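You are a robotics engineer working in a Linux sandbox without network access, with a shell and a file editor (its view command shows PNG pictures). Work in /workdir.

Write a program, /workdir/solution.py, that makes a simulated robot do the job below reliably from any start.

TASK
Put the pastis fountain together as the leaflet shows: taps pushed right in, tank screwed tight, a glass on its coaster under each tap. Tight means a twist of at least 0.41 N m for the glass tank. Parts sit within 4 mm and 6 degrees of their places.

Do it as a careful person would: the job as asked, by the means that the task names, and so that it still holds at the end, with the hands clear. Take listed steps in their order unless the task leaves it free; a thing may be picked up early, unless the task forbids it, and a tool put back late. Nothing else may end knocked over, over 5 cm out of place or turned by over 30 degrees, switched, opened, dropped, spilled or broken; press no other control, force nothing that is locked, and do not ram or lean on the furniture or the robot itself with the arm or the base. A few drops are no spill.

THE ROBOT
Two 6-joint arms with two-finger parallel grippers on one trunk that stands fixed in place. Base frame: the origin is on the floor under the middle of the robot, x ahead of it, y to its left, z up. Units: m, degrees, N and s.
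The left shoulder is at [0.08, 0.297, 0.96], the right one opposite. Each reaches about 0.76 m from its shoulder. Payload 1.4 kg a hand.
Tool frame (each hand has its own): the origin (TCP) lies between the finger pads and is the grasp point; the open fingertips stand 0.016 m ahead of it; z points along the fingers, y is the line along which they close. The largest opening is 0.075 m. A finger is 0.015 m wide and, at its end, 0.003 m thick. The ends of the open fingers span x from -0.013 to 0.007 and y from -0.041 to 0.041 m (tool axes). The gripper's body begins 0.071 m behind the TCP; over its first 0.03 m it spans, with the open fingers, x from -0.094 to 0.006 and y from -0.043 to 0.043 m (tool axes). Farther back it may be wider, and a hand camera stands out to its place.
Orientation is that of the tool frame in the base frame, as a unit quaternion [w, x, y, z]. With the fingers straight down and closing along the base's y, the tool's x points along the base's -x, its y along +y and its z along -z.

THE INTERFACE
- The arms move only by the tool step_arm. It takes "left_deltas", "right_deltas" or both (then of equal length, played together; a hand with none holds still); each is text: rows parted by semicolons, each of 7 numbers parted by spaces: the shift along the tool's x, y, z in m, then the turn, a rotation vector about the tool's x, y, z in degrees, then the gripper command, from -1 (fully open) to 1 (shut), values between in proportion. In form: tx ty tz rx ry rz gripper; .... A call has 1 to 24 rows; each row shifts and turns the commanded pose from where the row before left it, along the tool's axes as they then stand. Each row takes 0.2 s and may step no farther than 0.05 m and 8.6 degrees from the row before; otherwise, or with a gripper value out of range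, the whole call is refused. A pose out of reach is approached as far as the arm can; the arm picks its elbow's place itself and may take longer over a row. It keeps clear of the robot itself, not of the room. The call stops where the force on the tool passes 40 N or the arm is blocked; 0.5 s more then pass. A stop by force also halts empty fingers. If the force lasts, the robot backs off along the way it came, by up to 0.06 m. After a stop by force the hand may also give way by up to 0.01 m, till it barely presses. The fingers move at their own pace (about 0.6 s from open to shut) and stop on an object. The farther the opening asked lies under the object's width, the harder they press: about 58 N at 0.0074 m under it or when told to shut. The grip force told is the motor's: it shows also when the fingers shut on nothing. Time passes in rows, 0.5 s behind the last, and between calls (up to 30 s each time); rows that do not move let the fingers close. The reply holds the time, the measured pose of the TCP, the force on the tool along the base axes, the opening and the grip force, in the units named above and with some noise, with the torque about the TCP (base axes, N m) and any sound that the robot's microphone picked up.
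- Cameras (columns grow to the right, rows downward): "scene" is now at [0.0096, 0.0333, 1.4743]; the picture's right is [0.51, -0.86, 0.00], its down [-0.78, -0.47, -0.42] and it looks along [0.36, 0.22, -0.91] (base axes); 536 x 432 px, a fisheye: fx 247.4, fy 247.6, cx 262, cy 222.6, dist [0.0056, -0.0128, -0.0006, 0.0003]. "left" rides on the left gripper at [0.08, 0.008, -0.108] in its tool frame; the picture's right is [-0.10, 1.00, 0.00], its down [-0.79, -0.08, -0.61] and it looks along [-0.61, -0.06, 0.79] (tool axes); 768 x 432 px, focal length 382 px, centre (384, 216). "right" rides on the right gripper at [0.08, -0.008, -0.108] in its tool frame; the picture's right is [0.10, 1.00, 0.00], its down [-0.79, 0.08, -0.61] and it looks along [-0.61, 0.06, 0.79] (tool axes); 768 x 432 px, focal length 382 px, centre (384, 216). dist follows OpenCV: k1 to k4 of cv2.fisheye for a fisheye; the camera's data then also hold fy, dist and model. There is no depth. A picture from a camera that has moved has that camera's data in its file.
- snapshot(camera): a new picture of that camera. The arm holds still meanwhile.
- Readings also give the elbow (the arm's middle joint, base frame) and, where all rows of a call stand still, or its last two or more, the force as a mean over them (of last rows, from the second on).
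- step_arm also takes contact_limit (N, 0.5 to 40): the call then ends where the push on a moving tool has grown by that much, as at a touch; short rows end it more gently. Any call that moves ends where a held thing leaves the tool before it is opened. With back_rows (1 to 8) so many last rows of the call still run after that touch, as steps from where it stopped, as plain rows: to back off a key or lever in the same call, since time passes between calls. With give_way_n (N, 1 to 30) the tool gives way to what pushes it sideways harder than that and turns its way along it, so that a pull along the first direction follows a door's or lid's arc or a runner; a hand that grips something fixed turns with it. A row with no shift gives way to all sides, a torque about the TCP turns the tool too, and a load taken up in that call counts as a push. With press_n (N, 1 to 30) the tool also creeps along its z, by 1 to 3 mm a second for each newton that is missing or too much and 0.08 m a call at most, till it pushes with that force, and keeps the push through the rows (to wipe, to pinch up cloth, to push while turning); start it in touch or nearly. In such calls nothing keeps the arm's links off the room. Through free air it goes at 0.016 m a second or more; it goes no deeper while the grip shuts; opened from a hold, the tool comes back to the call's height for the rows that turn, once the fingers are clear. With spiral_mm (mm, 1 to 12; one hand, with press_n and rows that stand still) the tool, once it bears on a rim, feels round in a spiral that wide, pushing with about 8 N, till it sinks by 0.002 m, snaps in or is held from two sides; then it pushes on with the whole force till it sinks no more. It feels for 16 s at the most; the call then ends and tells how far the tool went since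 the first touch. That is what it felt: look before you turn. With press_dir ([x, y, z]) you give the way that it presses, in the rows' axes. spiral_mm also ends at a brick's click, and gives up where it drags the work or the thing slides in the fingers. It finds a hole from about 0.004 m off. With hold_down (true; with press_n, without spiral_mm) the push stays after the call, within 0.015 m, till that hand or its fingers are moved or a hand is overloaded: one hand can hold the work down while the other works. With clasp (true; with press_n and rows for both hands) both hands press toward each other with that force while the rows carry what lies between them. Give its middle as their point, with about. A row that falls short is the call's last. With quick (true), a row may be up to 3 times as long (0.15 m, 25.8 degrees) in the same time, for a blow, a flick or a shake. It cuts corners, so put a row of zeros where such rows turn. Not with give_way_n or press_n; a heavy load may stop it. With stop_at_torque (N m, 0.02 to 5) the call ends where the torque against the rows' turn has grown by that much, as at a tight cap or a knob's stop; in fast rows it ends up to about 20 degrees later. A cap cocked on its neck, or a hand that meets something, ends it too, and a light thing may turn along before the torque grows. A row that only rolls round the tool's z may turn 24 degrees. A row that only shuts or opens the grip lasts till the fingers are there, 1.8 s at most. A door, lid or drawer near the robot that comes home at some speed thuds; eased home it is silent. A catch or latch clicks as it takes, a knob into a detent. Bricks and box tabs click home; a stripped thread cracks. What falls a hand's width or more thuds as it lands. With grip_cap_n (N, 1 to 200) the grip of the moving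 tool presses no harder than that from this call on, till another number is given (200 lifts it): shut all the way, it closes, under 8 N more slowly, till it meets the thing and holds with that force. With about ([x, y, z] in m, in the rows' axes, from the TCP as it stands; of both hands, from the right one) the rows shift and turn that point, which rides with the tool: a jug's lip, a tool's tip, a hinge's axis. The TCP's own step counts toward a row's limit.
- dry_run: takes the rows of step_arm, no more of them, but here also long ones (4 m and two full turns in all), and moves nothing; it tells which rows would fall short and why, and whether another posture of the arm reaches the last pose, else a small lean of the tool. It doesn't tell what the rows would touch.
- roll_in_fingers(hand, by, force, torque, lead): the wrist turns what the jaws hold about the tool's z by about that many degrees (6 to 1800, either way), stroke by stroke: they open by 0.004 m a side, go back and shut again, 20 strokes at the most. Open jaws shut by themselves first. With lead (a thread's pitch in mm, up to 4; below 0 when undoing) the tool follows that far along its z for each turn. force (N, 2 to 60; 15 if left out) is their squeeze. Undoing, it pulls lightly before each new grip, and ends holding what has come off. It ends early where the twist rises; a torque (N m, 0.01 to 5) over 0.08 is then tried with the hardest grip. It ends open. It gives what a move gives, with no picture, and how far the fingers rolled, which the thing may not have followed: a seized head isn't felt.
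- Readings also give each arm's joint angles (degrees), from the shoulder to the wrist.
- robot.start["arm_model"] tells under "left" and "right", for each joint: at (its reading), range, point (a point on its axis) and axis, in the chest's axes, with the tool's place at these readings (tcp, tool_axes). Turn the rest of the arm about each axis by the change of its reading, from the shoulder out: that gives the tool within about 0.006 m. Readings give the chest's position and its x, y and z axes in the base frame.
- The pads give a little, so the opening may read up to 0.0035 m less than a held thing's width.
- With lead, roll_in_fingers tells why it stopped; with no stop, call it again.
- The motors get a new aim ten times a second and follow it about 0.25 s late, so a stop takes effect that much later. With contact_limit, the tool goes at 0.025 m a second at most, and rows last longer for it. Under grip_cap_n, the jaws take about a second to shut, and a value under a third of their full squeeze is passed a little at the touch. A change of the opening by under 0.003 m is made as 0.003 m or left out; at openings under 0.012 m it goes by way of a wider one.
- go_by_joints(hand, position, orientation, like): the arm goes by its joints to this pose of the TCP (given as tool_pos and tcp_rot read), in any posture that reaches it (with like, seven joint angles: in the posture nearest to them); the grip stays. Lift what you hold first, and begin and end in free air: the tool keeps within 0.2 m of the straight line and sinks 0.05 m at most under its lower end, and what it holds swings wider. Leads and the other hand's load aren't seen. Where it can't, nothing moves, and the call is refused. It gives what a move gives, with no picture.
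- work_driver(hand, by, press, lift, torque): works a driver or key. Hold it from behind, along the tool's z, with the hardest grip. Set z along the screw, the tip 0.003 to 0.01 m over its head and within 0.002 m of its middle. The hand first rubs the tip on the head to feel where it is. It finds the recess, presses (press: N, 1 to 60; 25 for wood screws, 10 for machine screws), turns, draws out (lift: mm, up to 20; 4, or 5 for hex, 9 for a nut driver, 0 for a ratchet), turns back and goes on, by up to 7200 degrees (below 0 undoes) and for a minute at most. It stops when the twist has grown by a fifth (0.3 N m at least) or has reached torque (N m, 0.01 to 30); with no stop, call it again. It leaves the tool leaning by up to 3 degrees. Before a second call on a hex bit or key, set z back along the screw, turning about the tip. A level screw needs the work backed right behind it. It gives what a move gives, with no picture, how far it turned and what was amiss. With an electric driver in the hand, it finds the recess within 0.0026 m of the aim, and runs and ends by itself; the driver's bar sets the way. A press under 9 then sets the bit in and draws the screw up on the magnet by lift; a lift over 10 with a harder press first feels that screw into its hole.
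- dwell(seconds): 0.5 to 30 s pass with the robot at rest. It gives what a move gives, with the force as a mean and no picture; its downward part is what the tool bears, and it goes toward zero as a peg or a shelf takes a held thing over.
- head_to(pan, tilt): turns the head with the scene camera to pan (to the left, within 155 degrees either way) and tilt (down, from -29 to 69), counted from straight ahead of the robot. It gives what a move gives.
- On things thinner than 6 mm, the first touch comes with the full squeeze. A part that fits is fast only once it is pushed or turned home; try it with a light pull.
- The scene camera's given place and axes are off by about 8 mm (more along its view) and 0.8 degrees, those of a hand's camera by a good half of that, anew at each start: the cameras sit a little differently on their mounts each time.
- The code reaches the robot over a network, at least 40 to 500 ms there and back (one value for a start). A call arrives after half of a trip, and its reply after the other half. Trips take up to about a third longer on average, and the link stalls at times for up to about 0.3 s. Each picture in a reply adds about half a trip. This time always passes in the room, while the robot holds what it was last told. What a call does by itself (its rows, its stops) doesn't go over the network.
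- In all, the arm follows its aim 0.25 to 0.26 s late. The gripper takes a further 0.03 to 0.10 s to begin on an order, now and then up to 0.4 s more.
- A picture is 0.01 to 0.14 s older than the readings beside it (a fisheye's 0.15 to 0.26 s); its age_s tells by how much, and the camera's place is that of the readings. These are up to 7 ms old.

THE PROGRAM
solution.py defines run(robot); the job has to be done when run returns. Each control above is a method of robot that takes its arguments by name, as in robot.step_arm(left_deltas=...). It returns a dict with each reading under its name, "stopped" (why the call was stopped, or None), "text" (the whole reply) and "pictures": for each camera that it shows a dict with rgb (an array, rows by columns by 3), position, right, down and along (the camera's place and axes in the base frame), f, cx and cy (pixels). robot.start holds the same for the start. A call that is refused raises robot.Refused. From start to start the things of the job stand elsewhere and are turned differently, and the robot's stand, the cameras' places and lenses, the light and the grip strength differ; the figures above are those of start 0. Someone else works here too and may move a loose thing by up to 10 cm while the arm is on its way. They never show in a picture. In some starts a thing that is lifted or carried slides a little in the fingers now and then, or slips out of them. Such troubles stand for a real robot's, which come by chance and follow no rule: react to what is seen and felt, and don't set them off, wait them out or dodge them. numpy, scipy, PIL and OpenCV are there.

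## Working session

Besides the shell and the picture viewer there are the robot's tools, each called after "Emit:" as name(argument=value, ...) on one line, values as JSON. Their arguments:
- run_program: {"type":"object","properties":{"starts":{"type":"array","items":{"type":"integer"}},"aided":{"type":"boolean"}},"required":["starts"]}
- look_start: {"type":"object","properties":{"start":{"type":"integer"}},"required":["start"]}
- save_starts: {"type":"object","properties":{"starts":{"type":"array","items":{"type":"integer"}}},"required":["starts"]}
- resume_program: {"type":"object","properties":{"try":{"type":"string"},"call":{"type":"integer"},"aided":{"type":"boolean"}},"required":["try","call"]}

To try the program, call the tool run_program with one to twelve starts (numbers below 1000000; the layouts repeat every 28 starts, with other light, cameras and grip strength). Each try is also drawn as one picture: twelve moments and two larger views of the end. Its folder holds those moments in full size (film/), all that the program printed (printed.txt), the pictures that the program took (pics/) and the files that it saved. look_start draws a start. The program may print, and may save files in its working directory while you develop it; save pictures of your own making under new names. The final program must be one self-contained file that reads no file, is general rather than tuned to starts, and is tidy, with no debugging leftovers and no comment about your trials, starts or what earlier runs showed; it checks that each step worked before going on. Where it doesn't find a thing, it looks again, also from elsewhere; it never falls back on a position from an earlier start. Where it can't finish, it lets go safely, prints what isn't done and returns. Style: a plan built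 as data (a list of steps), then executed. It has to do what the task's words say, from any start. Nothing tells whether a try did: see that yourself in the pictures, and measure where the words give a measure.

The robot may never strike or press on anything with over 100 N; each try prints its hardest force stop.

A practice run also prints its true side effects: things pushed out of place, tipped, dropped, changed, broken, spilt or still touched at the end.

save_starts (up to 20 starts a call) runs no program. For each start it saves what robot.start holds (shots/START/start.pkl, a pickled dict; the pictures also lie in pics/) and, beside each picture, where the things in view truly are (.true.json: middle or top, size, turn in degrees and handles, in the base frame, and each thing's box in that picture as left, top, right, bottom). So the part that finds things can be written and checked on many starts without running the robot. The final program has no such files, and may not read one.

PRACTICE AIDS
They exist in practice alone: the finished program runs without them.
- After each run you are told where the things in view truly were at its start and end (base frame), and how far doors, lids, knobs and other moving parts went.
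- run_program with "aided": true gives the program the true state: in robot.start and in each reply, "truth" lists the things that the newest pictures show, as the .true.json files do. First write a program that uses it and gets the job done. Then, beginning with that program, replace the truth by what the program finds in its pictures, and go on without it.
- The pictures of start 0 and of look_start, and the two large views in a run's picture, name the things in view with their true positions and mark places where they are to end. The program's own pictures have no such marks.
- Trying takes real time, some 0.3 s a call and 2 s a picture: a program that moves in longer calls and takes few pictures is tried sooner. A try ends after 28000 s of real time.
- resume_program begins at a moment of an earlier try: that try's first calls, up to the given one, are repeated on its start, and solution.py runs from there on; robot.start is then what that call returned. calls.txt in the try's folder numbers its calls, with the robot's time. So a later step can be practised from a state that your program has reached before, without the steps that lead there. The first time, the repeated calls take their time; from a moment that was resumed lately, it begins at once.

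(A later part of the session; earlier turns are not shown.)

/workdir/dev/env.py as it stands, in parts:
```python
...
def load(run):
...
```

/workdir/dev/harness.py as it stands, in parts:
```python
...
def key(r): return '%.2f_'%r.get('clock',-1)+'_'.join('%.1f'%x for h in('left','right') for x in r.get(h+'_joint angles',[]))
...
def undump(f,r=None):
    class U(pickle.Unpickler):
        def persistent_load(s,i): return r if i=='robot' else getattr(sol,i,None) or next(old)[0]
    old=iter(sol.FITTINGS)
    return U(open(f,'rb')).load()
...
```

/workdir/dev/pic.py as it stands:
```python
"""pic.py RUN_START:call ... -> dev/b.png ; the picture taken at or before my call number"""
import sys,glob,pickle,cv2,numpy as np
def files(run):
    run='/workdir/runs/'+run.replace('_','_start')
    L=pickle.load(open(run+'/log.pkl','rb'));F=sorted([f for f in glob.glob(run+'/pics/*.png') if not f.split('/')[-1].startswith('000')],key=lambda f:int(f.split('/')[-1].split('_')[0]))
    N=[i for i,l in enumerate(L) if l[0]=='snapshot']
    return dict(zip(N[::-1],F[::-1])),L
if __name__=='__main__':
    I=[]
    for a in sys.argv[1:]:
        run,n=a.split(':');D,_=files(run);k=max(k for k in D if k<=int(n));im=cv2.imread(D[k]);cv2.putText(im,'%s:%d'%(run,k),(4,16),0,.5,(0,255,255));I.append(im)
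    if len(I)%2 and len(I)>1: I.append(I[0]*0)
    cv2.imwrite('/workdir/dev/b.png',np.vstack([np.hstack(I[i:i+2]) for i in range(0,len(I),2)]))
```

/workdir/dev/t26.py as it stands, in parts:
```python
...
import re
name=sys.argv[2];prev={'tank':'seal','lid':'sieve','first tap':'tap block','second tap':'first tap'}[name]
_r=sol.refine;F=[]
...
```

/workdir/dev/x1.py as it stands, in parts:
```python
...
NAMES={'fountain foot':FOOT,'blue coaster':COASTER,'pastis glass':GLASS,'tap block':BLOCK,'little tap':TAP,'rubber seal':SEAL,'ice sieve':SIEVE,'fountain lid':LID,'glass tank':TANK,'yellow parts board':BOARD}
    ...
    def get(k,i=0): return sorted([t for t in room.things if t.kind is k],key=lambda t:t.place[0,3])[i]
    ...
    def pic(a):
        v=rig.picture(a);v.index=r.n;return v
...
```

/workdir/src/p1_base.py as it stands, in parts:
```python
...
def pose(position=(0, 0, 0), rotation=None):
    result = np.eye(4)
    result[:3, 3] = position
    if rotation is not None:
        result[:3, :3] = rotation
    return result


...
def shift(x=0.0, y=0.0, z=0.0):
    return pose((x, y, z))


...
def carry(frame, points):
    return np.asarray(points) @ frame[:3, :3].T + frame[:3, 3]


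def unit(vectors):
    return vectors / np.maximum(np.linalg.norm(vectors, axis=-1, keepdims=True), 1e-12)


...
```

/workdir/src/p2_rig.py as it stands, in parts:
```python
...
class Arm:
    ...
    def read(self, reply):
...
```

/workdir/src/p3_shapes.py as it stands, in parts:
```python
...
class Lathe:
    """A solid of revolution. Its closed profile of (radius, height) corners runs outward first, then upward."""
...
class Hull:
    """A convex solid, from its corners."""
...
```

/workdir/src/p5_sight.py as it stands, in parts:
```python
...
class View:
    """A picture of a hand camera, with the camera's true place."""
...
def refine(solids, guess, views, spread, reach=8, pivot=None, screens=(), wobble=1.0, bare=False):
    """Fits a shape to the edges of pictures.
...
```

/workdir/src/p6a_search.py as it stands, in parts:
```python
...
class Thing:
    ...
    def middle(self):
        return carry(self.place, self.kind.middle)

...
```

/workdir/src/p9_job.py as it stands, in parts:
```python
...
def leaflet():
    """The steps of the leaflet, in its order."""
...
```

```bash
cd /workdir; cat src/p8_holds.py; cat src/p7_room.py
```

```text
# ---------------------------------------------------------------- choosing holds, and a place for the foot

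STAND_OFF = 0.04  # how far back along the fingers a hand stops before it takes a thing
LIFT = 0.03
HEAVY = 0.5  # kg from which the weight of a load counts
EASY_BURDEN, MOST_BURDEN = 9, 15  # degrees of lead that an arm bears with ease, and at all
FOOT_ROOM = 0.01  # the least gap around the foot where it is stood
MOVE_COST, OVERHANG_COST = 2.5, 300  # in units of strain: of moving a thing, and of each metre over the board's edge


class Step:
    """A step of the leaflet: a part goes on a seat, which is given in the frame of an earlier step's part.

    The part enters against the direction out, over a depth, and is pressed home with a force in N. It may end up to
    proud out of the seat, and up to slack aside. Where the part hides its base, a landmark step's part shows the way.
    A screwed part ends lower by the length of its thread, and its hand has to be free to sweep some degrees.
    """

    def __init__(self, name, action, kind, base=None, seat=np.eye(4), depth=0.0, force=2.0, out=UP, proud=0.0035,
                 slack=0.005, landmark=None, thread=0.0, sweep=0):
        self.name, self.action, self.kind, self.base, self.seat = name, action, kind, base, seat
        self.depth, self.force, self.out, self.proud, self.slack = depth, force, np.array(out, float), proud, slack
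        self.marks, self.thread, self.sweep = [landmark, base] if landmark else [base], thread, sweep
        self.hover = depth + thread + 0.02
        self.on_foot = base.on_foot @ seat if base else seat

    @property
    def nose(self):
        """The middle of the part's leading end."""
        return self.out * (self.kind.points @ self.out).min()


ON_BOARD = Step("anything on the board", None, None)


def burden(arm, postures, mass):
    """By how many degrees the aim must lead the tool, in many postures, to bear a mass that hangs under it."""
    points, axes, tools = arm.chain.links(postures)
    leads = 9.81 * mass * np.cross(axes, tools[:, None, :3, 3] - points)[..., 2] / STIFFNESS
    return np.linalg.norm((leads[..., None] * axes).sum(1), axis=1)


def scrapes(tools, opening, level):
    """Whether the hand, at each of many tool poses, leans so far that it gets under a level."""
    bulges = np.array([(0.084, 0, -0.113), (-0.084, opening / 2 + 0.014, -0.062), (-0.084, -opening / 2 - 0.014, -0.062)])
    return (tools[..., 2, :3] @ bulges.T - [0.024, 0.011, 0.011]).min(-1) + tools[..., 2, 3] < level


def strain(arm, tools, way_out, room=None, opening=FULL_OPENING, skip=None, beside=(), mass=0.0):
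    """How awkward it is to stand at tool poses, to back off along the fingers and to leave by a way out with a mass.

    Given a room, nearness to the things in it counts as well.
    """
    postures = arm.chain.solve(np.array([tools, tools @ shift(z=-STAND_OFF), displaced(tools, way_out)]))
    free = leeway(postures).min(0)
    costs = 8 / np.maximum(free, 1) + ((postures[0, ..., 4] - 90) / 50) ** 2 + (postures[0, ..., 5] / 110) ** 2
    costs += (np.maximum(60 - postures[0, ..., 2], 0) / 20) ** 2
    costs[(free < 3) | scrapes(tools, opening, BOARD_HEIGHT - BOARD_THICKNESS * bool(room))] = np.inf
    usable = np.isfinite(costs)
    if mass > HEAVY and usable.any():
        leads = burden(arm, postures[2, usable], mass)
        costs[usable] += np.where(leads < MOST_BURDEN, (np.maximum(leads - EASY_BURDEN, 0) / 1.5) ** 2, np.inf)
        usable = np.isfinite(costs)
    if room and usable.any():
        gaps = room.clearance(arm, postures[:, usable].reshape(-1, 6), opening, None, skip, beside).reshape(3, -1).min(0)
        costs[usable] += np.where(gaps > 0.002, 0.008 / np.maximum(gaps, 0.002), np.inf)
    return costs


def over_sweep(costs, sweep, axis):
    """For each turn of a round part, the worst of its cost and the costs of a clockwise sweep from there."""
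    return np.max([np.roll(costs, count, axis) for count in range(sweep // TURN_STEP + 1)], 0)


class Hold:
    """A way for an arm to take a thing; tool is given in the thing's frame."""

    def __init__(self, arm, thing, grip, tool):
        self.arm, self.thing, self.grip, self.tool = arm, thing, grip, tool


def hold_table(room, thing, step, seats, wary, cap=np.inf):
    """Holds on a thing, with the cost of each for taking it to each of the seats; if wary, with the room around them.

    Picking the thing up counts with a cap at the most.
    """
    holds, table, mass = [], [], thing.kind.mass
    ways_out = (seats[:, :3, :3] @ step.out * step.hover)[:, None, None]
    fallen = toppled(thing.place) or toppled(seats)
    for arm, grip in itertools.product(room.arms.values(), GRIPS[thing.kind] + SIDE_GRIPS.get(thing.kind, []) * fallen):
        leans = np.array(EVERY_LEAN if fallen else grip.leans)
        tools = thing.kind.turns[:, None] @ grip.tools(leans)
        taking = np.minimum(strain(arm, thing.place @ tools, LIFT * UP, room, grip.opening, mass=mass),
                            np.where(scrapes(thing.place @ tools, grip.opening, BOARD_HEIGHT), np.inf, cap))
        usable = np.isfinite(taking.min(0))
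        if usable.any():
            putting = strain(arm, seats[:, None, None] @ tools[:, usable], ways_out, wary and room, grip.opening, thing,
                             mass=mass)
            own = (taking.min(0) + grip.penalty + np.minimum(((leans - 25) / 25) ** 2, 4))[usable]
            table.append(own + over_sweep(putting, step.sweep, 1).min(1))
            holds += [Hold(arm, thing, grip, tools[np.argmin(taking[:, lean]), lean]) for lean in np.flatnonzero(usable)]
    return holds, np.hstack(table) if table else np.zeros((len(seats), 0))


def hold_costs(room, thing, step, seats, wary, cap=np.inf):
    """The cost of the best hold for each of many seats."""
    return np.concatenate([hold_table(room, thing, step, some, wary, cap)[1].min(1, initial=np.inf)
                           for some in np.array_split(seats, len(seats) // 250 + 1)])


def best_hold(room, thing, step, seat):
    """The easiest hold for taking a thing to a seat."""
    holds, table = hold_table(room, thing, step, seat[None], True)
    if not np.isfinite(table).any():
        raise Trouble(f"no hand can bring the {thing.kind.name} to its place")
    return holds[np.argmin(table[0])]


def hold_in_place(room, thing, step):
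    """The easiest hold on a part that only has to be driven home where it sits."""
    choices = []
    for arm, grip in itertools.product(room.arms.values(), GRIPS[thing.kind]):
        tools = thing.kind.turns[:, None] @ grip.tools(grip.leans)
        costs = over_sweep(strain(arm, thing.place @ tools, 0, room, grip.opening), step.sweep, 0) + grip.penalty
        choices.append((costs.min(), Hold(arm, thing, grip, tools.reshape(-1, 4, 4)[costs.argmin()])))
    cost, hold = min(choices, key=lambda own: own[0])
    if not np.isfinite(cost):
        raise Trouble(f"no hand can get at the {thing.kind.name}")
    return hold


def best_turn(room, arm, load, opening, step, seat):
    """The turn on its seat in which a load (kind, hold) is easiest to put there."""
    kind, hold = load
    way_out = seat[:3, :3] @ step.out * step.hover
    costs = strain(arm, seat @ kind.turns @ inverse(hold), way_out, room, opening, mass=kind.mass)
    costs = over_sweep(costs, step.sweep, 0)
    if not np.isfinite(costs.min()):
        raise Trouble(f"the {kind.name} cannot be put in its place as it is held")
    return kind.turns[np.argmin(costs)]


def sharing_costs(room, things, steps, seats):
    """For each way to share things out among steps, and each of the steps' seats: the cost of all these steps."""
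    costs = {(thing, step): hold_costs(room, thing, step, seats[step], False, np.inf if thing.kind is TAP else 2 * MOVE_COST)
             for thing in things for step in steps}
    orders = list(itertools.permutations(things))
    return orders, np.array([sum(costs[pair] for pair in zip(order, steps)) for order in orders])


def best_part(room, things, steps, foot):
    """Of like things, the one for the first of their steps that leaves the least trouble in all."""
    if len(things) == 1:
        return things[0]
    orders, costs = sharing_costs(room, things, steps, {step: (foot @ step.on_foot)[None] for step in steps})
    if any(toppled(thing.place) for thing in things):
        costs = [sum(stopover(room, thing, step, foot @ step.on_foot)[0] for thing, step in zip(order, steps)) for order in orders]
    return orders[np.argmin(costs)][0]


def gaps_between(kind, places, other):
    """The gap, seen from above, between another thing and a kind at each of many places on the board."""
    radii = np.hypot(*(kind.points - kind.middle)[:, :2].T)
    points = kind.points[radii > 0.4 * radii.max()][::2] @ places[:, :2, :3].transpose(0, 2, 1) + places[:, None, :2, 3]
    walls = ConvexHull(carry(other.place, other.kind.points)[:, :2]).equations
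    inside = np.einsum("nji,nj->ni", places[:, :3, :3], (other.middle - places[:, :3, 3]) * [1, 1, 0]) + 0.008 * UP
    outside = functools.reduce(np.maximum, (points @ wall[:2] + wall[2] for wall in walls))
    return np.minimum(outside.min(1), gap(kind.solids, inside))


def standing(thing):
    return [turn_z(yaw_of(thing.place))]


def lying(thing):
    """The stances of a thing that has fallen over and is only turned about the upright; none for another."""
    if not toppled(thing.place):
        return []
    return min(thing.kind.lying, key=lambda own: abs(own[0] - thing.place)[2, 1:3] @ [0.05, 1], default=[])


def spare_places(room, thing, stances, reserved=()):
    """Places on the board where a thing would rest free in some stances, and how crowded and far away each is."""
    stances = [shift(z=-carry(stance, thing.kind.points)[:, 2].min()) @ stance for stance in stances]
    spots = grid((-0.13, 0.11), (-0.39, 0.4), 0.02 if len(stances) == 1 else 0.04)
    places = room.board @ np.vstack([displaced(np.array(stances), [*spot, 0]) for spot in spots])
    gaps = np.min([gaps_between(thing.kind, places, other) for other in [*room.things, *reserved] if other is not thing], 0)
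    free = (gaps > 0.012) & (overhang(room, thing.kind, places) == 0)
    if not free.any():
        raise Trouble(f"there is no free spot for the {thing.kind.name}")
    return places[free], 0.08 / gaps[free] + 5 * np.linalg.norm(places[free, :3, 3] - thing.middle, axis=1)


def onward_cost(room, thing, place, step, seat):
    """The cost of taking a thing to a seat, were it at another place."""
    trial = room.copy()
    own = trial.things[room.things.index(thing)]
    own.place, own.on_stand = place, False
    return hold_costs(trial, own, step, seat[None], True)[0]


def spare_place(room, thing, stances, reserved=(), step=None, seat=None):
    """The cost of moving a thing to a free place on the board, and on from there to a step's seat; and that place."""
    places, costs = spare_places(room, thing, stances, reserved)
    rough = costs / 2 + hold_costs(room, thing, ON_BOARD, places, False) / 2
    if step:
        rough += hold_costs(room, Thing(thing.kind, seat @ pose(step.out * step.depth)), ON_BOARD, places, False)
    order = np.argsort(rough)[:min(np.isfinite(rough).sum(), 96)]
    for best in (order[first:first + 12] for first in range(0, len(order), 12)):
        total = costs[best] / 2 + hold_costs(room, thing, ON_BOARD, places[best], True) / 2
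        for index in np.flatnonzero(np.isfinite(total) * bool(step)):
            total[index] += onward_cost(room, thing, places[best[index]], step, seat)
        if np.isfinite(total).any():
            return MOVE_COST + total.min(), places[best[np.argmin(total)]]
    return np.inf, places[0]


def stopover(room, thing, step, seat):
    """The cost of bringing a thing to a seat, and a place where to change hands on the way if that helps, else None."""
    choices = [(hold_costs(room, thing, step, seat[None], True)[0], None)]
    for stances in ([] if thing.kind is TAP else standing(thing), lying(thing)):
        if stances and choices[0][0] > 2 * MOVE_COST + 1:
            choices.append(spare_place(room, thing, stances, (), step, seat))
    return min(choices, key=lambda own: own[0])


def tipping_place(room, thing):
    """A place where a thing that lies on one side would stand so that, once let go, it falls on the other."""
    places, costs = spare_places(room, thing, every_way(turn_x(-12 * np.sign(thing.place[2, 1]))))
    return places[np.argmin(costs + hold_costs(room, thing, ON_BOARD, places, True, 4 * MOVE_COST))]


def foot_costs(room, places, steps):
    """How awkward the work of some steps is, for each of many places of the foot."""
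    costs = np.zeros(len(places))
    for kind in sorted(dict.fromkeys(step.kind for step in steps), key=lambda own: own is not TAP):
        own, usable = [step for step in steps if step.kind is kind], np.isfinite(costs)
        if usable.any():
            seats = {step: places[usable] @ step.on_foot for step in own}
            costs[usable] += sharing_costs(room, room.all_of(kind), own, seats)[1].min(0)
    return costs


def overhang(room, kind, places):
    """How far a kind would stand out over the board's edge at each of many places."""
    corners = kind.points[ConvexHull(kind.points).vertices]
    points = (inverse(room.board) @ places)[:, :2] @ np.insert(corners, 3, 1, axis=1).T
    return np.maximum(abs(points).max(2) - BOARD_HALF, 0).max(1)


def rehearse_moves(room, place):
    """Moves the parts that are in its way, then the foot, to a place; returns the cost and the moves (thing, place)."""
    foot, cost, moves = room.all_of(FOOT)[0], 0.0, []
    for thing in room.things:
        if thing is not foot and gaps_between(FOOT, place[None], thing)[0] < FOOT_ROOM:
            own, thing.place = spare_place(room, thing, lying(thing) or standing(thing), [Thing(FOOT, place)])
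            cost += own
            moves.append((thing, thing.place))
    cost += MOVE_COST + hold_costs(room, foot, ON_BOARD, place[None], True)[0] / 2
    hold = best_hold(room, foot, ON_BOARD, place)
    load, foot.hold = (FOOT, inverse(hold.tool)), inverse(hold.tool)
    turn = best_turn(room, hold.arm, load, hold.grip.opening, ON_BOARD, place)
    ends = hold.arm.chain.solve(shift(z=LIFT) @ np.array([foot.place, place @ turn]) @ hold.tool)
    cost += swing_of(hold.arm, room.way(hold.arm, ends, hold.grip.width, load), foot.hold)
    foot.place, foot.hold = place, None
    return cost, moves + [(foot, place)]


def rehearse(room, steps, place=None):
    """The cost of all steps, each part in the way of the next, and the moves that first bring the foot to a place."""
    trial, fitted = room.copy(), []
    foot = trial.all_of(FOOT)[0]
    try:
        cost, moves = (0.0, []) if place is None else rehearse_moves(trial, place)
        for index, step in enumerate(steps):
            things = [thing for thing in trial.all_of(step.kind) if thing not in fitted]
            thing = best_part(trial, things, [own for own in steps[index:] if own.kind is step.kind], foot.place)
            cost += stopover(trial, thing, step, foot.place @ step.on_foot)[0]
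            if not np.isfinite(cost):
                break
            thing.place, thing.on_stand = foot.place @ step.on_foot, False
            fitted.append(thing)
    except Trouble:
        return np.inf, []
    cost += OVERHANG_COST * overhang(room, FOOT, foot.place[None])[0]
    return cost, [(room.things[trial.things.index(thing)], spot) for thing, spot in moves]


def arrangement(room, steps):
    """The moves (thing, place), if any, after which the foot stands where the hands can do the steps best."""
    foot = room.all_of(FOOT)[0]
    spots = grid((-0.1, 0.06), (-0.18, 0.19), 0.015)
    places = room.board @ np.array([shift(*spot) @ turn_z(yaw) for spot in spots for yaw in range(-90, 90, 10)])
    costs = OVERHANG_COST * overhang(room, FOOT, places)
    for thing in room.things:
        if thing is not foot:
            gaps = gaps_between(FOOT, places, thing)
            price = MOVE_COST + 2 if thing.kind.mass and not thing.on_stand else np.inf
            costs += np.where(gaps < FOOT_ROOM, price, 0.01 / np.maximum(gaps, FOOT_ROOM))
    places, costs = places[costs < 3.5 * MOVE_COST], costs[costs < 3.5 * MOVE_COST]
    costs += foot_costs(room, places, steps)
    places, costs = places[np.isfinite(costs)], costs[np.isfinite(costs)]
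    costs += MOVE_COST + hold_costs(room, foot, ON_BOARD, places, False) / 2
    trials = [rehearse(room, steps)]
    while len(trials) < 40 and costs.min(initial=np.inf) < min(cost for cost, _ in trials) - 0.4 * len(trials):
        place = places[np.argmin(costs)]
        trials.append(rehearse(room, steps, place))
        costs[np.linalg.norm((places - place)[:, :2] @ [0.1, 0, 0, 1], axis=1) < 0.025] = np.inf
    cost, moves = min(trials, key=lambda own: own[0])
    if not np.isfinite(cost):
        raise Trouble("there is no place for the foot where the hands can do every step")
    return moves


# ---------------------------------------------------------------- what stands where, and ways between it

def arm_balls(arm, postures, width, load=None):
    """Centres (by posture) and radii of balls that fill the hand, the forearm and a load (kind, hold)."""
    points, _, tools = arm.chain.links(postures)
    balls = hand_balls(round(width, 3))
    if load:
        balls = np.vstack([balls, np.insert(carry(load[1], load[0].points), 3, 0, axis=1)])
    centres = balls[:, :3] @ tools[:, :3, :3].transpose(0, 2, 1) + tools[:, None, :3, 3]
    shares = np.linspace(0, 1, 7)[:, None]
    forearm = points[:, None, 2] * (1 - shares) + points[:, None, 3] * shares
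    return np.concatenate([centres, forearm, points[:, 4:5]], 1), np.r_[balls[:, 3], np.full(8, 0.045)]


class Room:
    """The things on the table, for planning the arms' ways."""

    def __init__(self, arms):
        self.arms, self.things, self.board = arms, [], None

    def copy(self):
        """A room of its own, to try things out in."""
        room = copy.copy(self)
        room.things = [copy.copy(thing) for thing in self.things]
        return room

    def all_of(self, kind):
        return [thing for thing in self.things if thing.kind is kind]

    def height_of(self, thing):
        """How far a thing is over the board."""
        return carry(inverse(self.board) @ thing.place, thing.kind.points)[:, 2].min()

    def clearance(self, arm, postures, width, load=None, skip=None, beside=None):
        """The least gap (up to 3 cm) between an arm and its surroundings, by posture; the tips' gap counts threefold.

        skip is a thing to leave out; beside lists the postures of the other arm, if not the one that it stands in.
        """
        postures = np.atleast_2d(postures)
        result = np.full(len(postures), -1.0)
        usable = leeway(postures) > -3
        if not usable.any():
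            return result
        centres, radii = arm_balls(arm, postures[usable], width, load)
        local = carry(inverse(self.board), centres)
        gaps = np.minimum(BOARD.gap(local), local[..., 2] + 0.012)
        gaps = np.minimum(gaps, np.maximum(0.21 - local[..., 0] + 0.25 * local[..., 2], local[..., 2] - 0.27))
        gaps[:, :-8] = np.minimum(gaps[:, :-8], centres[:, :-8, 0] - 0.17)
        gaps = np.minimum(gaps - radii, 0.03)
        radii = np.broadcast_to(radii, gaps.shape)
        for thing in self.things:
            if thing.hold is None and thing is not skip:
                reach = np.linalg.norm(centres - carry(thing.place, thing.kind.middle), axis=2) - radii
                near = reach < thing.kind.radius + 0.03
                if near.any():
                    gaps[near] = np.minimum(gaps[near], gap(thing.solids, centres[near]) - radii[near])
        other = self.arms[OTHER[arm.hand]]
        for posture in [other.joints] if beside is None else beside:
            places, sizes = arm_balls(other, posture[None], other.width)
            near = np.linalg.norm(centres - places[0, :-8].mean(0), axis=2) < 0.35
            apart = np.linalg.norm(centres[near][:, None] - places[0], axis=2) - sizes
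            gaps[near] = np.minimum(gaps[near], apart.min(1) - radii[near])
        tips = np.flatnonzero(hand_balls(round(width, 3))[:, 2] > -0.01)
        gaps[:, tips] *= 3
        result[usable] = gaps.min(1)
        return result

    def way(self, arm, ends, width, load=None):
        """Postures from one of two end postures to the other, clear of everything."""
        room = np.minimum(self.clearance(arm, ends, width, load) - 0.002, 0.012)
        random, tools = np.random.default_rng(0), arm.chain.tool(ends)
        routes = [ends]
        for index in range(400):
            height = random.uniform(0.01, min(0.04 + index / 500, 0.3))
            aside = random.normal(size=2) * min(index / 2000, 0.08)
            turn = nudge(np.r_[0, 0, 0, random.normal(size=3) * min(index / 10, 15)])
            shares = [(0.5,), (0.1, 0.9), (0, 0.7), (0.3, 1)][index % 4]
            vias = [shift(*aside, max(height + tools[:, 2, 3].min() - own[2, 3], 0)) @ own @ turn
                    for own in (blend(*tools, share) for share in shares)]
            bent = ends[0] + np.outer(shares, ends[1] - ends[0]) + random.normal(size=(len(shares), 6)) * (5 + index / 30)
            routes += [np.vstack([ends[:1], own, ends[1:]]) for own in (arm.chain.solve(np.array(vias)), bent)]
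        routes = [route for route in routes if leeway(route[1:-1]).min(initial=9) > 2]
        for route in sorted(routes, key=lambda own: strides(arm, own).sum() + (swing_of(arm, own, load[1]) if load else 0)):
            postures = spread_over(arm, route, np.linspace(0, 1, int(strides(arm, route).sum() * 4) + 3))
            travelled = np.linspace(0, strides(arm, route).sum(), len(postures)) * 0.003
            needed = np.minimum(np.minimum(room[0] + travelled, room[1] + travelled[::-1]), 0.012)
            if all((self.clearance(arm, postures[part], width, load) >= needed[part]).all()
                   for part in (slice(3, None, 6), slice(None))):
                return spread_over(arm, route, eased(int(strides(arm, route).sum() + 2.5)))
        raise Trouble(f"there is no clear way for the {arm.hand} arm")


def strides(arm, route):
    """The length of each leg of a route, in rows of a brisk move."""
    shifts = np.linalg.norm(np.diff(arm.chain.tool(route)[:, :3, 3], axis=0), axis=1)
    return np.maximum(shifts / 0.028, np.linalg.norm(np.diff(route, axis=0), axis=1) / 7.5) + 1e-6


def swing_of(arm, route, hold):
    """A cost for how far a route lifts a load over the lower of its ends, and how far it tips it."""
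    places = arm.chain.tool(route) @ hold
    return 60 * (places[:, 2, 3].max() - places[[0, -1], 2, 3].min()) + np.degrees(np.arccos(places[:, 2, 2].min().clip(-1, 1))) / 8


def spread_over(arm, route, shares):
    marks = np.r_[0, np.cumsum(strides(arm, route))]
    return np.array([np.interp(shares * marks[-1], marks, column) for column in route.T]).T
```

```bash
cd /workdir; python3 - <<'E'
import glob,re
for f in sorted(glob.glob('runs/02[6-9]*/log.txt')+glob.glob('runs/03*/log.txt')):
    L=open(f).read().split('\n');intank=False;out=[];n=-9;prev=''
    for i,l in enumerate(L):
        if 'STEP' in l: intank='STEP tank' in l
        if not intank: continue
        if 'approach' in l: pend=True
        elif 'offset out' in l and locals().get('pend'):
            pend=False;w=l.split();out.append('(%s %s|%s)'%(w[3],w[5],' '.join(w[9:])))
        if ' twist ' in l: w=l.split();out.append('TW%s %s'%(w[2],w[-1]))
    if out: print(f[5:17],' '.join(out).replace('tilt ',''))
E
```

```text
027_start120 TW67 79
028_start115 (7.8 0.9|[0.2 0.8 8.6] 1/1) TW71 94
028_start120 (7.8 1.2|[0.2 0.8 8.6] 1/1) TW62 71 TW1 111
028_start131 (7.9 1.7|[0.2 1.2 8.6] 1/1) TW64 73
028_start134 (8.0 0.5|[-0.0 3.3 8.6] 0/0) TW65 70
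028_start141 (8.0 1.5|[0.2 0.3 8.6] 0/0) TW63 75
028_start146 (8.1 0.8|[1.2 2.2 8.6] 0/0) TW61 81
028_start151 (7.7 2.3|[0.0 2.3 8.6] 1/1) (7.8 2.3|[0.0 2.3 8.6] 2/2) TW61 72 TW1 96 TW1 78 TW2 101
029_start200 (7.8 1.8|[1.2 2.2 8.6] 1/1) TW61 72
029_start201 (8.0 0.8|[1.2 2.3 8.6] 2/2) TW60 74
029_start203 (7.8 1.6|[0.1 2.3 8.6] 2/2) TW63 70
029_start205 (8.0 1.7|[0.1 1.3 8.6] 1/1) TW61 78
029_start206 (7.8 1.5|[0.0 1.3 8.6] 1/1) TW61 75
029_start211 (7.7 0.9|[0.8 1.3 8.6] 1/1) TW62 82
029_start212 (8.2 0.8|[-0.7 2.2 8.6] 2/2) TW64 72
032_start166 (7.9 3.8|[-0.0 1.3 8.6] 1/1) (8.8 1.2|[1.0 4.3 8.6] 0/0) TW62 81
032_start198 (7.8 1.4|[0.2 1.3 8.6] 1/1) TW62 79
032_start208 (8.1 2.3|[0.0 1.3 8.6] 1/1) (8.5 0.5|[0.0 4.3 8.6] 0/0) TW74 80
032_start210 (8.0 3.0|[-0.8 1.2 8.6] 1/1) (7.9 2.6|[-0.8 1.2 8.6] 2/2) (8.6 1.4|[0.2 4.2 8.6] 1/0) TW138 -0 (7.9 0.4|[0.2 -1.8 8.6] 1/1) TW115 74
032_start214 (8.4 2.1|[5.2 2.8 8.6] 1/0) (7.5 2.4|[1.2 1.8 8.6] 1/1) TW61 74
032_start216 (7.8 1.7|[1.0 1.3 8.6] 1/1) TW63 90
032_start217 (7.7 0.3|[0.8 1.3 8.6] 1/1) TW63 80
032_start219 (7.7 0.4|[0.9 2.3 8.6] 2/2) TW61 88
```

```bash
cd /workdir; cat src/p2_rig.py; cat dev/x1.py | head -80
```

```text
# ---------------------------------------------------------------- moving the arms and taking pictures

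FULL_OPENING = 0.075
FRICTION = np.array([0.24, 0.36, 0.56, 0.42, 0.44, 0.42])  # how far each joint trails its aim, degrees
SLIGHT = np.array([0.1, 0.1, 0.15, 0.2, 0.3, 0.4])  # a joint is not set going for fewer degrees than these
STIFFNESS = np.array([1.4, 1.4, 1.4, 0.175, 0.175, 0.175])  # N m for each degree that a joint is off its aim


class Arm:
    """One arm: its readings, its calibration and the aim that its motors were last given."""

    def __init__(self, hand, start):
        self.hand = hand
        self.told = Chain(hand, start["chest position"])  # the arm as its readings tell it
        self.chain = Chain(hand, start["chest position"])  # the arm as it truly is
        self.opening, self.load, self.view = FULL_OPENING, None, None
        self.read(start)
        self.aim = self.told.tool(self.joints)
        self.sag = np.zeros(6)  # the part of aim minus reading that is neither friction nor load
        self.mount = self.given_mount = inverse(self.aim) @ given_camera(start["pictures"][hand])

    def read(self, reply):
        joints = np.delete(reply[self.hand + "_joint angles"], 2)
        jacobian = self.told.jacobian(joints)[:3] * np.radians(1)
        miss = np.array(reply[self.hand + "_tool_pos"]) - self.told.tool(joints)[:3, 3]
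        self.joints = joints + jacobian.T @ np.linalg.solve(jacobian @ jacobian.T + 4e-6 * np.eye(3), miss)
        self.width = reply[self.hand + "_gripper_width"]
        if self.load:
            self.load.place = self.tool @ self.load.hold

    def unload(self):
        thing, self.load = self.load, None
        thing.hold = None
        return thing

    @property
    def tool(self):
        return self.chain.tool(self.joints)

    @property
    def lag(self):
        return self.told.solve(self.aim) - self.joints

    def lead_for(self, joints, force=(0, 0, 0), torque=(0, 0, 0), point=None):
        """How far the aims must lead the joints for the tool to exert a force and a torque at a point."""
        return self.chain.jacobian(joints, point).T @ np.r_[force, torque] / STIFFNESS

    def bearing(self, joints):
        """The lead that bears the weight of the thing in the hand."""
        if self.load is None:
            return np.zeros(6)
        kind = self.load.kind
        return self.lead_for(joints, 9.81 * kind.mass * UP, point=carry(self.chain.tool(joints) @ self.load.hold, kind.middle))

    def friction(self, joints):
        """How far the joints trail their aims in a posture; the more they bear, the farther."""
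        reach = np.linalg.norm((self.told.links(joints)[0][4] - self.told.base)[:2])
        return FRICTION + [0, 0.95 * reach, 0, 0, 0, 0] + 0.05 * abs(self.bearing(joints))

    def twist(self, way, axis):
        """The torque that the tool exerts about the z axis of a frame, after its joints have moved a way."""
        torques = (self.lag - self.sag - np.sign(way) * self.friction(self.joints)) * STIFFNESS
        levers = self.chain.jacobian(self.joints, axis[:3, 3]).T
        doubt = np.diag([1.5, 1.5, 3, 0.15, 0.15, 2]) ** 2
        noise = np.diag(0.6 * self.friction(self.joints) * STIFFNESS) ** 2
        return (doubt @ levers.T @ np.linalg.solve(levers @ doubt @ levers.T + noise, torques))[3:] @ axis[:3, 2]

    def rows(self, postures):
        """Rows of step_arm that take the aim through joint postures; the aim is moved along."""
        rows, grip = [], 1 - 2 * self.opening / FULL_OPENING
        for goal in self.told.tool(np.array(postures)):
            count = int(max(distance(self.aim, goal) / 0.049, angle_between(self.aim, goal) / 8.4)) + 1
            for aim in [blend(self.aim, goal, (index + 1) / count) for index in range(count - 1)] + [goal]:
                step = inverse(self.aim) @ aim
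                rows.append(" ".join(f"{value:.6f}" for value in (*step[:3, 3], *spin_of(step), grip)))
                self.aim = aim
        return rows


def given_camera(picture):
    axes = np.array([picture["right"], picture["down"], picture["along"]]).T
    return pose(picture["position"], Rotation.from_matrix(axes).as_matrix())


def leeway(joints):
    """Degrees left to the nearest joint limit in one or many postures."""
    return np.nan_to_num(np.minimum(joints - JOINT_LOW, JOINT_HIGH - joints).min(-1), nan=-99)


def eased(count):
    """Shares of a way for its rows, shorter at both ends so that the arm does not swing."""
    steps = np.minimum(np.minimum(np.arange(count) + 1, (count - np.arange(count)) * 0.7), 2.0)
    return np.cumsum(steps) / steps.sum()


class Rig:
    """The robot, moved in true (calibrated) poses."""

    def __init__(self, robot):
        self.robot = robot
        self.arms = {hand: Arm(hand, robot.start) for hand in HANDS}
        self.reply = robot.start

    def call(self, name, **arguments):
        try:
            self.reply = getattr(self.robot, name)(**arguments)
        except self.robot.Refused as refusal:
            raise Trouble(f"{name} was refused: {refusal}") from refusal
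        if "left_joint angles" in self.reply:
            for arm in self.arms.values():
                arm.read(self.reply)
        return self.reply

    def send(self, arm, aims, **options):
        """Runs an arm's motors through joint aims; raises where the move is stopped."""
        rows = arm.rows(np.clip(aims, JOINT_LOW - [0, 0, 6, 0, 0, 0], JOINT_HIGH))
        for part in np.array_split(rows, -(-len(rows) // 24)):
            stopped = self.call("step_arm", **{arm.hand + "_deltas": ";".join(part)}, **options)["stopped"]
            if stopped:
                for own in self.arms.values():
                    own.aim, own.sag = own.told.tool(own.joints), np.zeros(6)
                if arm.load and "left the tool" in stopped:
                    raise Missing(arm.unload())
                raise Stopped(f"the {arm.hand} arm was {stopped}")

    def follow(self, arm, postures, push=None):
        """Takes the joints through postures, leading each by its friction.

        In touch with something, push is a further lead; in free air it is None, and the sag is learnt.
        """
        anchor, run, aims = arm.joints, np.zeros(6), []
        for posture in postures:
            step = np.where(abs(posture - anchor) > SLIGHT, posture - anchor, 0)
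            anchor, run = anchor + step, np.where(step * run < 0, step, run + step)
            lead = np.sign(run) * arm.friction(posture) + arm.sag + arm.bearing(posture)
            aims.append(posture + lead + (0 if push is None else push))
        self.send(arm, aims)
        if push is None:
            arm.sag = arm.sag + np.where(abs(run) > 1, 0.2 * (postures[-1] - arm.joints), 0)

    def line(self, arm, goal, step=0.02, push=None):
        """Moves the tool straight to a pose."""
        start = arm.tool
        length = max(distance(start, goal) / step, angle_between(start, goal) / 6)
        postures = arm.chain.solve(np.array([blend(start, goal, share) for share in eased(int(length + 1.9))]))
        if leeway(postures).min() < -3:
            raise Trouble(f"the {arm.hand} hand cannot reach along its way")
        self.follow(arm, postures, push)

    def settle(self, arm, goal, free, point=(0, 0, 0), tolerance=0.0008):
        """Corrects the tool's pose until a point of it (in tool axes) is in place; along free that matters less."""
        weights = np.diag([1, 1, 1, 0.03, 0.03, 0.03]) - 0.6 * np.pad(np.outer(free, free), (0, 3))
        reluctance = np.diag([0.3, 1.2, 0.7, 0.3, 0.2, 0.1]) ** 2 / 1e6
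        eagerness = np.full(6, 0.8)
        for turn in range(9):
            tool, before = arm.tool, arm.joints
            miss = weights @ np.r_[carry(goal, point) - carry(tool, point), np.radians(spin_of(goal @ inverse(tool)))]
            if np.linalg.norm(miss) < tolerance * (1 + turn / 8):
                return
            slope = weights @ arm.chain.jacobian(before, carry(tool, point)) * np.radians(1)
            step = np.linalg.solve(slope.T @ slope + reluctance, slope.T @ miss)
            way = np.sign(step) * (np.linalg.norm(slope * step, axis=0) > 0.2 * np.linalg.norm(miss))
            self.send(arm, [before + step + arm.sag + arm.bearing(before) + way * eagerness * arm.friction(before)])
            share = (arm.joints - before) / step
            eagerness += abs(way) * (0.2 * (share < 0.3) - 0.2 * (share > 1.7))

    def press(self, arm, force=(0, 0, 0), point=None):
        """Eases the aims over until the tool, where it stands, exerts only a force at a point."""
        lead = arm.sag + arm.lead_for(arm.joints, force, point=point)
        self.send(arm, arm.joints + np.linspace(arm.lag, lead, 4)[1:])

    def fingers(self, arm, opening, force=200):
        arm.opening = opening
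        self.send(arm, [arm.told.solve(arm.aim)], grip_cap_n=force)

    def picture(self, arm):
        arm.view = View(arm, self.call("snapshot", camera=arm.hand)["pictures"][arm.hand])
        return arm.view
from harness import *
globals().update({k:v for k,v in sol.__dict__.items() if not k.startswith('__')})
NAMES={'fountain foot':FOOT,'blue coaster':COASTER,'pastis glass':GLASS,'tap block':BLOCK,'little tap':TAP,'rubber seal':SEAL,'ice sieve':SIEVE,'fountain lid':LID,'glass tank':TANK,'yellow parts board':BOARD}
WANTED=[FOOT,COASTER,COASTER,GLASS,GLASS,BLOCK,TAP,TAP,SEAL,TANK,SIEVE,LID]
def from_truth(t):
    k=NAMES[t['name']]
    if k is BOARD: return shift(*t['centre'][:2],.742)@turn_z(t['yaw']+90)
    return shift(*t['centre'])@turn_z(t['yaw'])@shift(*-k.middle)
def setup(r):
    st=restore(r)
    if st: return st
    rig=Rig(r);views=[];T={}
    rig.line(rig.arms['right'],mirrored('right',*PARKED),.03)
    for h,a in rig.arms.items():
        for s in SURVEY:
            rig.line(a,mirrored(h,*s),.03);views.append(rig.picture(a));views[-1].index=r.n
            for t in [t for t in r.truth or [] if t['name'] in NAMES]: T[(t['name'],tuple(t['centre']))]=t
        rig.line(a,mirrored(h,*PARKED),.03)
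    places=calibrate(views,{h:fit_mount([v for v in views if v.arm.hand==h]) for h in HANDS})
    dump((views,list(T.values()),places),'survey.pkl')
    room=Room(rig.arms)
    for t in T.values():
        k=NAMES[t['name']];th=Thing(k,from_truth(t),bool(k.stand));U=sorted([v for v in views if v.sees(np.array([t['centre']]))[0]],key=lambda v:np.linalg.norm(v.eye-t['centre']))[:8]
        f=refine(th.shape,th.place,U if k is not BOARD else views[::2],[.004]*3+[1+t['tilt']/2]*2+[1],14 if t['tilt'] else 10,wobble=.5);print(k.name,len(U),'%.2f'%f.support,(f.place-th.place)[:3,3]*1000,'tilt %.1f'%tilt_of(f.place));th.place=f.place
        if k is BOARD: room.board=th
        else: room.things.append(th)
    checkpoint(r,(rig,room),'survey');return rig,room
def helpers(rig,room):
    def go(a,M,skip=()):
        s=rig.follow(a,room.way(a,a.chain.solve(M),skip))
        if s: print('STOP',s)
    def err(a,M): return np.r_[(a.tool-M)[:3,3]*1000,spin_of(a.tool@inverse(M))]
    def show(a,tag,M=None): print(rig.robot.n,tag,'p',a.tool[:3,3]*1000 if M is None else err(a,M),'lag',a.lag,'F',a.force,'T',a.torque,'w %.1f %.0fN'%(a.width*1000,a.squeeze),rig.reply.get('stopped') or '',rig.reply.get('sound') or '')
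    def get(k,i=0): return sorted([t for t in room.things if t.kind is k],key=lambda t:t.place[0,3])[i]
    def tru(k):
        for t in rig.robot.truth or []:
            if NAMES.get(t['name']) is k: print('   truth',k.name,t['centre'],t['yaw'],t['tilt'])
    return go,err,show,get,tru
def wrapped(f):
    def run(robot):
        r=Logged(robot)
        try: f(r)
        except Exception: traceback.print_exc(file=sys.stdout)
        finally: r.save()
    return run
def skills(rig,room):
    go,err,show,get,tru=helpers(rig,room);r=rig.robot;IM=[]
    def pic(a):
        v=rig.picture(a);v.index=r.n;return v
    def refit(t,v,spread=(.003,.003,.0015,1,1,2),screens=(),reach=12):
        f=refine(t.shape,t.place,[v],spread,reach,screens=screens);print('  refit',t.kind.name,'%.2f'%f.support,f.points,(f.place-t.place)[:3,3]*1000,spin_of(f.place@inverse(t.place)),'sd',np.sqrt(np.diag(f.covariance))*[1e3,1e3,1e3,1,1,1]);t.place=f.place
    def rehold(a,v,g):
        t=a.load;f=refine(t.kind.solids,v.tool@t.hold,[v],[.0015,.0004,.0015,1.5,4,2],10,pivot=v.tool@g.pad);h=inverse(v.tool)@f.place
        print('  rehold',t.kind.name,'%.2f'%f.support,f.points,(h-t.hold)[:3,3]*1000,spin_of(h@inverse(t.hold)),'sd',np.sqrt(np.diag(f.covariance))*[1e3,1e3,1e3,1,1,1]);t.hold=h;t.place=f.place
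    def take(a,t,g,H,lift=.03):
        rig.fingers(a,g.opening);go(a,t.place@H@shift(z=-.04));refit(t,pic(a));G=t.place@H
        rig.line(a,G);rig.settle(a,G,.0008);show(a,'at grip',G);rig.fingers(a,0,g.force);show(a,'shut',G)
        t.hold=inverse(a.tool)@t.place;a.load=t
        if t.on_stand: t.on_stand=False
        rig.line(a,shift(z=lift)@G,.012);show(a,'lifted',shift(z=lift)@G);rehold(a,pic(a),g)
    def drop(a,g,back=.03):
        t=a.load;t.place=a.tool@t.hold;t.hold=None;a.load=None;rig.send({a:[a.joints+a.sag]});rig.fingers(a,g.opening);rig.line(a,a.tool@shift(z=-back))
    def push(a,F,point=None,rows=3):
        q=a.joints.copy();lag=a.lag;want=a.sag+a.bearing(q)+a.lead_for(q,F,point=point);rig.send({a:[q+lag+(want-lag)*(i+1)/rows for i in range(rows)]})
    def park(a): go(a,mirrored(a.hand,*PARKED))
    return pic,refit,rehold,take,drop,push,park
```

```bash
cd /workdir; cat dev/harness.py dev/stub.py; ls dev/ck | wc -l; ls dev/ck | tail -5; python3 - <<'E'
import json,glob
T=json.load(open(glob.glob('/workdir/shots/0/pics/*scene*.true.json')[0]))
for t in (T if isinstance(T,list) else T['things']): print(t['name'],t.get('size'))
E
```

```text
"""Development harness: loads src as module 'sol', logs calls, saves and restores checkpoints."""
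import sys,glob,pickle,os,time,types,traceback,io
import numpy as np
sol=types.ModuleType('sol');sys.modules['sol']=sol
SRC=os.environ.get('SRC','/workdir/src')
for _f in sorted(glob.glob(SRC+'/p*.py')): exec(compile(open(_f).read(),_f,'exec'),sol.__dict__)
np.set_printoptions(precision=2,suppress=True,linewidth=170)
def key(r): return '%.2f_'%r.get('clock',-1)+'_'.join('%.1f'%x for h in('left','right') for x in r.get(h+'_joint angles',[]))
class Logged:
    def __init__(s,robot):
        s._r=robot;s.start=robot.start;s.Refused=robot.Refused;s.log=[('start',{},robot.start)];s.base=0;s.truth=robot.start.get('truth');s.last=robot.start
    def __getattr__(s,n):
        if n.startswith('__'): raise AttributeError(n)
        def f(**k):
            r=getattr(s._r,n)(**k);s.log.append((n,k,{**r,'pictures':{c:{**p,'rgb':None if not s.keep else p['rgb']} for c,p in r['pictures'].items()}}));s.truth=r.get('truth') or s.truth;s.last=r;return r
        return f
    keep=False
    @property
    def n(s): return s.base+len(s.log)-1
    def save(s): pickle.dump(s.log,open('log.pkl','wb'))
def dump(obj,f,r=None):
    class P(pickle.Pickler):
        def persistent_id(s,o):
            if isinstance(o,sol.Kind) and o.mass: return o.name.upper()
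            if isinstance(o,Logged): return 'robot'
    P(open(f,'wb')).dump(obj)
def undump(f,r=None):
    class U(pickle.Unpickler):
        def persistent_load(s,i): return r if i=='robot' else getattr(sol,i,None) or next(old)[0]
    old=iter(sol.FITTINGS)
    return U(open(f,'rb')).load()
def checkpoint(r,state,name=''):
    if 'left_joint angles' not in r.last: r.dwell(seconds=.5)
    dump((r.n,state),'/workdir/dev/ck/'+key(r.last)+'.pkl');print('CHECKPOINT',name,'call',r.n)
def restore(r):
    f='/workdir/dev/ck/'+key(r.start)+'.pkl'
    if r.start.get('clock') and os.path.exists(f):
        r.base,state=undump(f,r);return state
import sys;sys.path.insert(0,'/workdir/dev')
import live
def run(robot): live.go(robot, keep=True)
419
room5.pkl
room6.pkl
room7.pkl
room8.pkl
room9.pkl
fountain foot [0.236, 0.104, 0.139]
blue coaster [0.058, 0.058, 0.014]
blue coaster [0.058, 0.058, 0.014]
pastis glass [0.056, 0.056, 0.074]
pastis glass [0.056, 0.056, 0.074]
tap block [0.056, 0.031, 0.04]
little tap [0.065, 0.026, 0.044]
little tap [0.065, 0.026, 0.044]
rubber seal [0.037, 0.037, 0.005]
ice sieve [0.057, 0.057, 0.043]
fountain lid [0.059, 0.059, 0.042]
glass tank [0.094, 0.094, 0.1]
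yellow parts board [0.88, 0.33, 0.039]
```

```bash
cd /workdir/dev; cat > replay.py <<'E'
"""Offline access to a logged run: state at a checkpoint, and views at later calls."""
from x1 import *
import pic,cv2,re
class Run:
    def __init__(s,name):
        s.name=name;s.F,s.L=pic.files(name);s.text=open('/workdir/runs/'+name.replace('_','_start')+'/log.txt').read()
    def state(s,n):
        """newest checkpoint at or before call n"""
        for k in range(n,0,-1):
            f='/workdir/dev/ck/'+key(s.L[k][2])+'.pkl'
            if os.path.exists(f) and 'clock' in s.L[k][2]:
                s.rig,s.room,s.parts,s.done,_=undump(f,None)[1];return k
    def at(s,n):
        k=max(k for k in range(n+1) if 'left_joint angles' in s.L[k][2])
        for a in s.rig.arms.values(): a.read(s.L[k][2])
    def view(s,n):
        s.at(n);h=s.L[n][1]['camera'];return View(s.rig.arms[h],{**s.L[n][2]['pictures'][h],'rgb':cv2.imread(s.F[n])[...,::-1]})
    def truth(s,n,kind): return [t for t in s.L[n][2].get('truth') or [] if NAMES.get(t['name']) is kind]
E
cat > t36.py <<'E'
"""depth bias of tank against block, from single views during the tank's insertion"""
from replay import *
import glob
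P={s.name:s for s in leaflet()}
def scaled(k,f):
    return k.solids
for d in sorted(glob.glob('/workdir/runs/02[89]*')+glob.glob('/workdir/runs/032*')):
    R=Run(d.split('/')[-1].replace('_start','_'));m=re.search(r'(\d+) STEP tank',R.text)
    if not m: continue
    n0=int(m[1]);m=re.search(r'(\d+) +twist',R.text)
    if not m: continue
    R.state(n0);blk=R.parts['tap block'];out=[]
    N=[n for n in R.F if n0<n<int(m[1])]
    N=[n for n in N if R.truth(n,TANK) and R.truth(n,BLOCK) and abs(R.truth(n,TANK)[0]['centre'][2]-.965)<.02 and np.linalg.norm(R.truth(n,TANK)[0]['centre'][:2]-blk.middle[:2])<.02 and R.truth(n,TANK)[0]['tilt']<2]
    for n in sorted(N)[:4]:
        v=R.view(n);tt,tb=R.truth(n,TANK)[0],R.truth(n,BLOCK)[0]
        fb=refine(BLOCK.solids,blk.place,[v],[.005,.005,.004,.7,.7,2],16)
        rel=np.array(tt['centre'])-tb['centre']
        g=shift(*(carry(fb.place,BLOCK.middle)+rel-TANK.middle))
        ft=refine(TANK.solids,g,[v],[.005,.005,.002,1.5,1.5,1],10,pose(carry(g,TANK.middle)))
        e=carry(ft.place,TANK.middle)-carry(fb.place,BLOCK.middle)-rel
        los=unit((blk.middle-v.eye)*[1,1,0])
        out.append([e@los,e@np.cross(UP,los),e[2],(carry(fb.place,BLOCK.middle)-blk.middle)@los,np.linalg.norm(blk.middle-v.eye)/10])
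    print(R.name,np.mean(out,0)*1000,np.std(out,0)[:3]*1000,flush=True)
E
OMP_NUM_THREADS=1 python3 t36.py
```

```text
028_115 [-0.69 -0.23  0.56  2.55 21.42] [1.41 0.1  0.36]
028_120 [-3.27 -1.02  0.24  2.96 22.04] [0.39 0.32 0.16]
028_131 [-2.19 -0.56  0.47  3.69 21.87] [0.11 0.2  0.16]
028_134 [-3.61 -0.82  0.5   3.52 20.34] [0.5  0.31 0.38]
028_141 [-2.05 -0.85  0.27  2.57 20.97] [0.5  0.34 0.25]
028_146 [-0.82 -0.6   0.04  5.03 22.74] [0.42 0.48 0.23]
028_151 [-3.92 -0.74  0.49  2.91 22.23] [0.68 0.42 0.44]
029_200 [-3.96 -0.91  0.54  5.6  21.19] [0.58 0.36 0.26]
029_201 [-2.83 -0.86  0.09  2.23 22.17] [0.3  0.32 0.2 ]
029_203 [-1.56 -0.86  0.15  2.58 21.22] [0.49 0.28 0.23]
029_205 [-0.17 -0.45 -0.3   0.71 21.71] [0.28 0.36 0.16]
029_206 [-2.27 -1.31  0.11  2.61 21.18] [0.31 0.15 0.21]
029_211 [-2.95 -0.8   0.33  3.19 20.93] [0.13 0.25 0.16]
029_212 [-1.44 -0.42  0.1   0.51 21.12] [0.3  0.36 0.34]
032_166 [-0.92 -1.02  0.35  1.83 21.32] [1.31 0.69 0.21]
032_198 [-0.43 -1.8  -0.03  1.81 21.34] [0.62 0.21 0.18]
032_208 [-2.33 -0.7  -0.06  3.6  22.  ] [0.1  0.29 0.34]
032_210 [-2.09 -2.11 -0.17  3.33 21.38] [0.29 0.34 0.31]
032_214 [-4.96 -0.89  0.31  2.76 21.14] [0.22 0.41 0.21]
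032_216 [-3.01 -0.43 -0.14  1.67 21.15] [0.19 0.38 0.29]
032_217 [-1.89 -0.87  0.02  0.85 20.94] [1.09 0.11 0.33]
032_219 [-5.4  -0.97  0.2   3.5  27.42] [0.7  0.31 0.34]
```

```bash
cd /workdir/dev; cat > t37.py <<'E'
from replay import *
import glob
D=[]
for d in sorted(glob.glob('/workdir/runs/02[89]*')+glob.glob('/workdir/runs/032*')):
    R=Run(d.split('/')[-1].replace('_start','_'));m=re.search(r'(\d+) STEP tank',R.text)
    if not m: continue
    n0=int(m[1]);m=re.search(r'(\d+) +twist',R.text)
    if not m: continue
    R.state(n0);blk=R.parts['tap block']
    N=[n for n in R.F if n0<n<int(m[1])]
    N=[n for n in N if R.truth(n,TANK) and R.truth(n,BLOCK) and abs(R.truth(n,TANK)[0]['centre'][2]-.965)<.02 and np.linalg.norm(R.truth(n,TANK)[0]['centre'][:2]-blk.middle[:2])<.02 and R.truth(n,TANK)[0]['tilt']<2]
    n=sorted(N)[1];v=R.view(n);tt,tb=R.truth(n,TANK)[0],R.truth(n,BLOCK)[0]
    fb=refine(BLOCK.solids,blk.place,[v],[.005,.005,.004,.7,.7,2],16);rel=np.array(tt['centre'])-tb['centre']
    g=shift(*(carry(fb.place,BLOCK.middle)+rel-TANK.middle));ft=refine(TANK.solids,g,[v],[.005,.005,.002,1.5,1.5,1],10,pose(carry(g,TANK.middle)))
    D.append((v,fb.place,carry(ft.place,TANK.middle)-rel,blk.middle,[s for k in ('first tap','second tap','seal') for s in R.parts[k].solids]))
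def block(a,b,z0,z1,r=8.8,top=40,c=0):
    body=box((-a,a),(-b,b),(z0,z1)) if not c else Hull([(x*(a-cut[0]),y*(b-cut[1]),12+z*((z1-z0)/2-cut[2])) for cut in c-c*np.eye(3) for x,y,z in itertools.product((1,-1),repeat=3)])
    return [body,Lathe([(0,23),(15.5,23),(15.5,27),(r,27),(r,top-2.5),(r-1.7,top),(0,top)])]
for p in [(27.8,13.8,0,24),(27.5,13.8,0,24),(27.8,13.5,0,24),(27.8,13.8,.3,23.7),(27.5,13.5,0,24),(27.5,13.5,.2,23.8),(27.8,13.8,0,24,8.5),(27.8,13.8,0,24,9.1),(27.8,13.8,0,24,8.8,39.5),(28,14,0,24,8.8,40,1),(28,14,0,24,8.8,40,.6)]:
    S=block(*p);o=[]
    for v,pl,t,m,scr in D:
        f=refine(S,pl,[v],[.005,.005,.004,.7,.7,2],6,screens=scr);c=carry(f.place,BLOCK.middle);los=unit((m-v.eye)*[1,1,0]);e=t-c
        o.append([e@los*1e3,e@np.cross(UP,los)*1e3,e[2]*1e3,(c-m)@los*1e3,f.support*100])
    print(p,np.mean(o,0),np.std(o,0)[:4],flush=True)
E
OMP_NUM_THREADS=1 python3 t37.py
```

```text
(27.8, 13.8, 0, 24) [-1.91 -0.77  0.11  2.53 65.57] [2.04 0.62 0.43 1.5 ]
(27.5, 13.8, 0, 24) [-1.59 -0.75  0.09  2.21 65.34] [2.08 0.64 0.44 1.57]
(27.8, 13.5, 0, 24) [-1.53 -0.71  0.09  2.14 64.83] [2.14 0.65 0.42 1.6 ]
(27.8, 13.8, 0.3, 23.7) [-0.27 -0.82 -0.01  0.89 63.84] [2.16 0.61 0.46 1.74]
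(27.5, 13.5, 0, 24) [-1.19 -0.69  0.06  1.81 64.35] [2.1  0.67 0.43 1.61]
(27.5, 13.5, 0.2, 23.8) [-0.05 -0.74 -0.02  0.67 64.15] [2.16 0.64 0.45 1.71]
(27.8, 13.8, 0, 24, 8.5) [-1.98 -0.72  0.11  2.6  65.59] [2.11 0.63 0.44 1.55]
(27.8, 13.8, 0, 24, 9.1) [-1.93 -0.8   0.12  2.55 64.8 ] [2.   0.62 0.43 1.47]
(27.8, 13.8, 0, 24, 8.8, 39.5) [-1.2  -0.84 -0.01  1.81 62.11] [2.81 0.62 0.6  2.25]
(28, 14, 0, 24, 8.8, 40, 1) [ 1.59 -0.74 -0.08 -0.97 52.68] [1.8  0.62 0.46 1.42]
(28, 14, 0, 24, 8.8, 40, 0.6) [-0.07 -0.81  0.01  0.69 60.34] [2.15 0.61 0.46 1.69]
```

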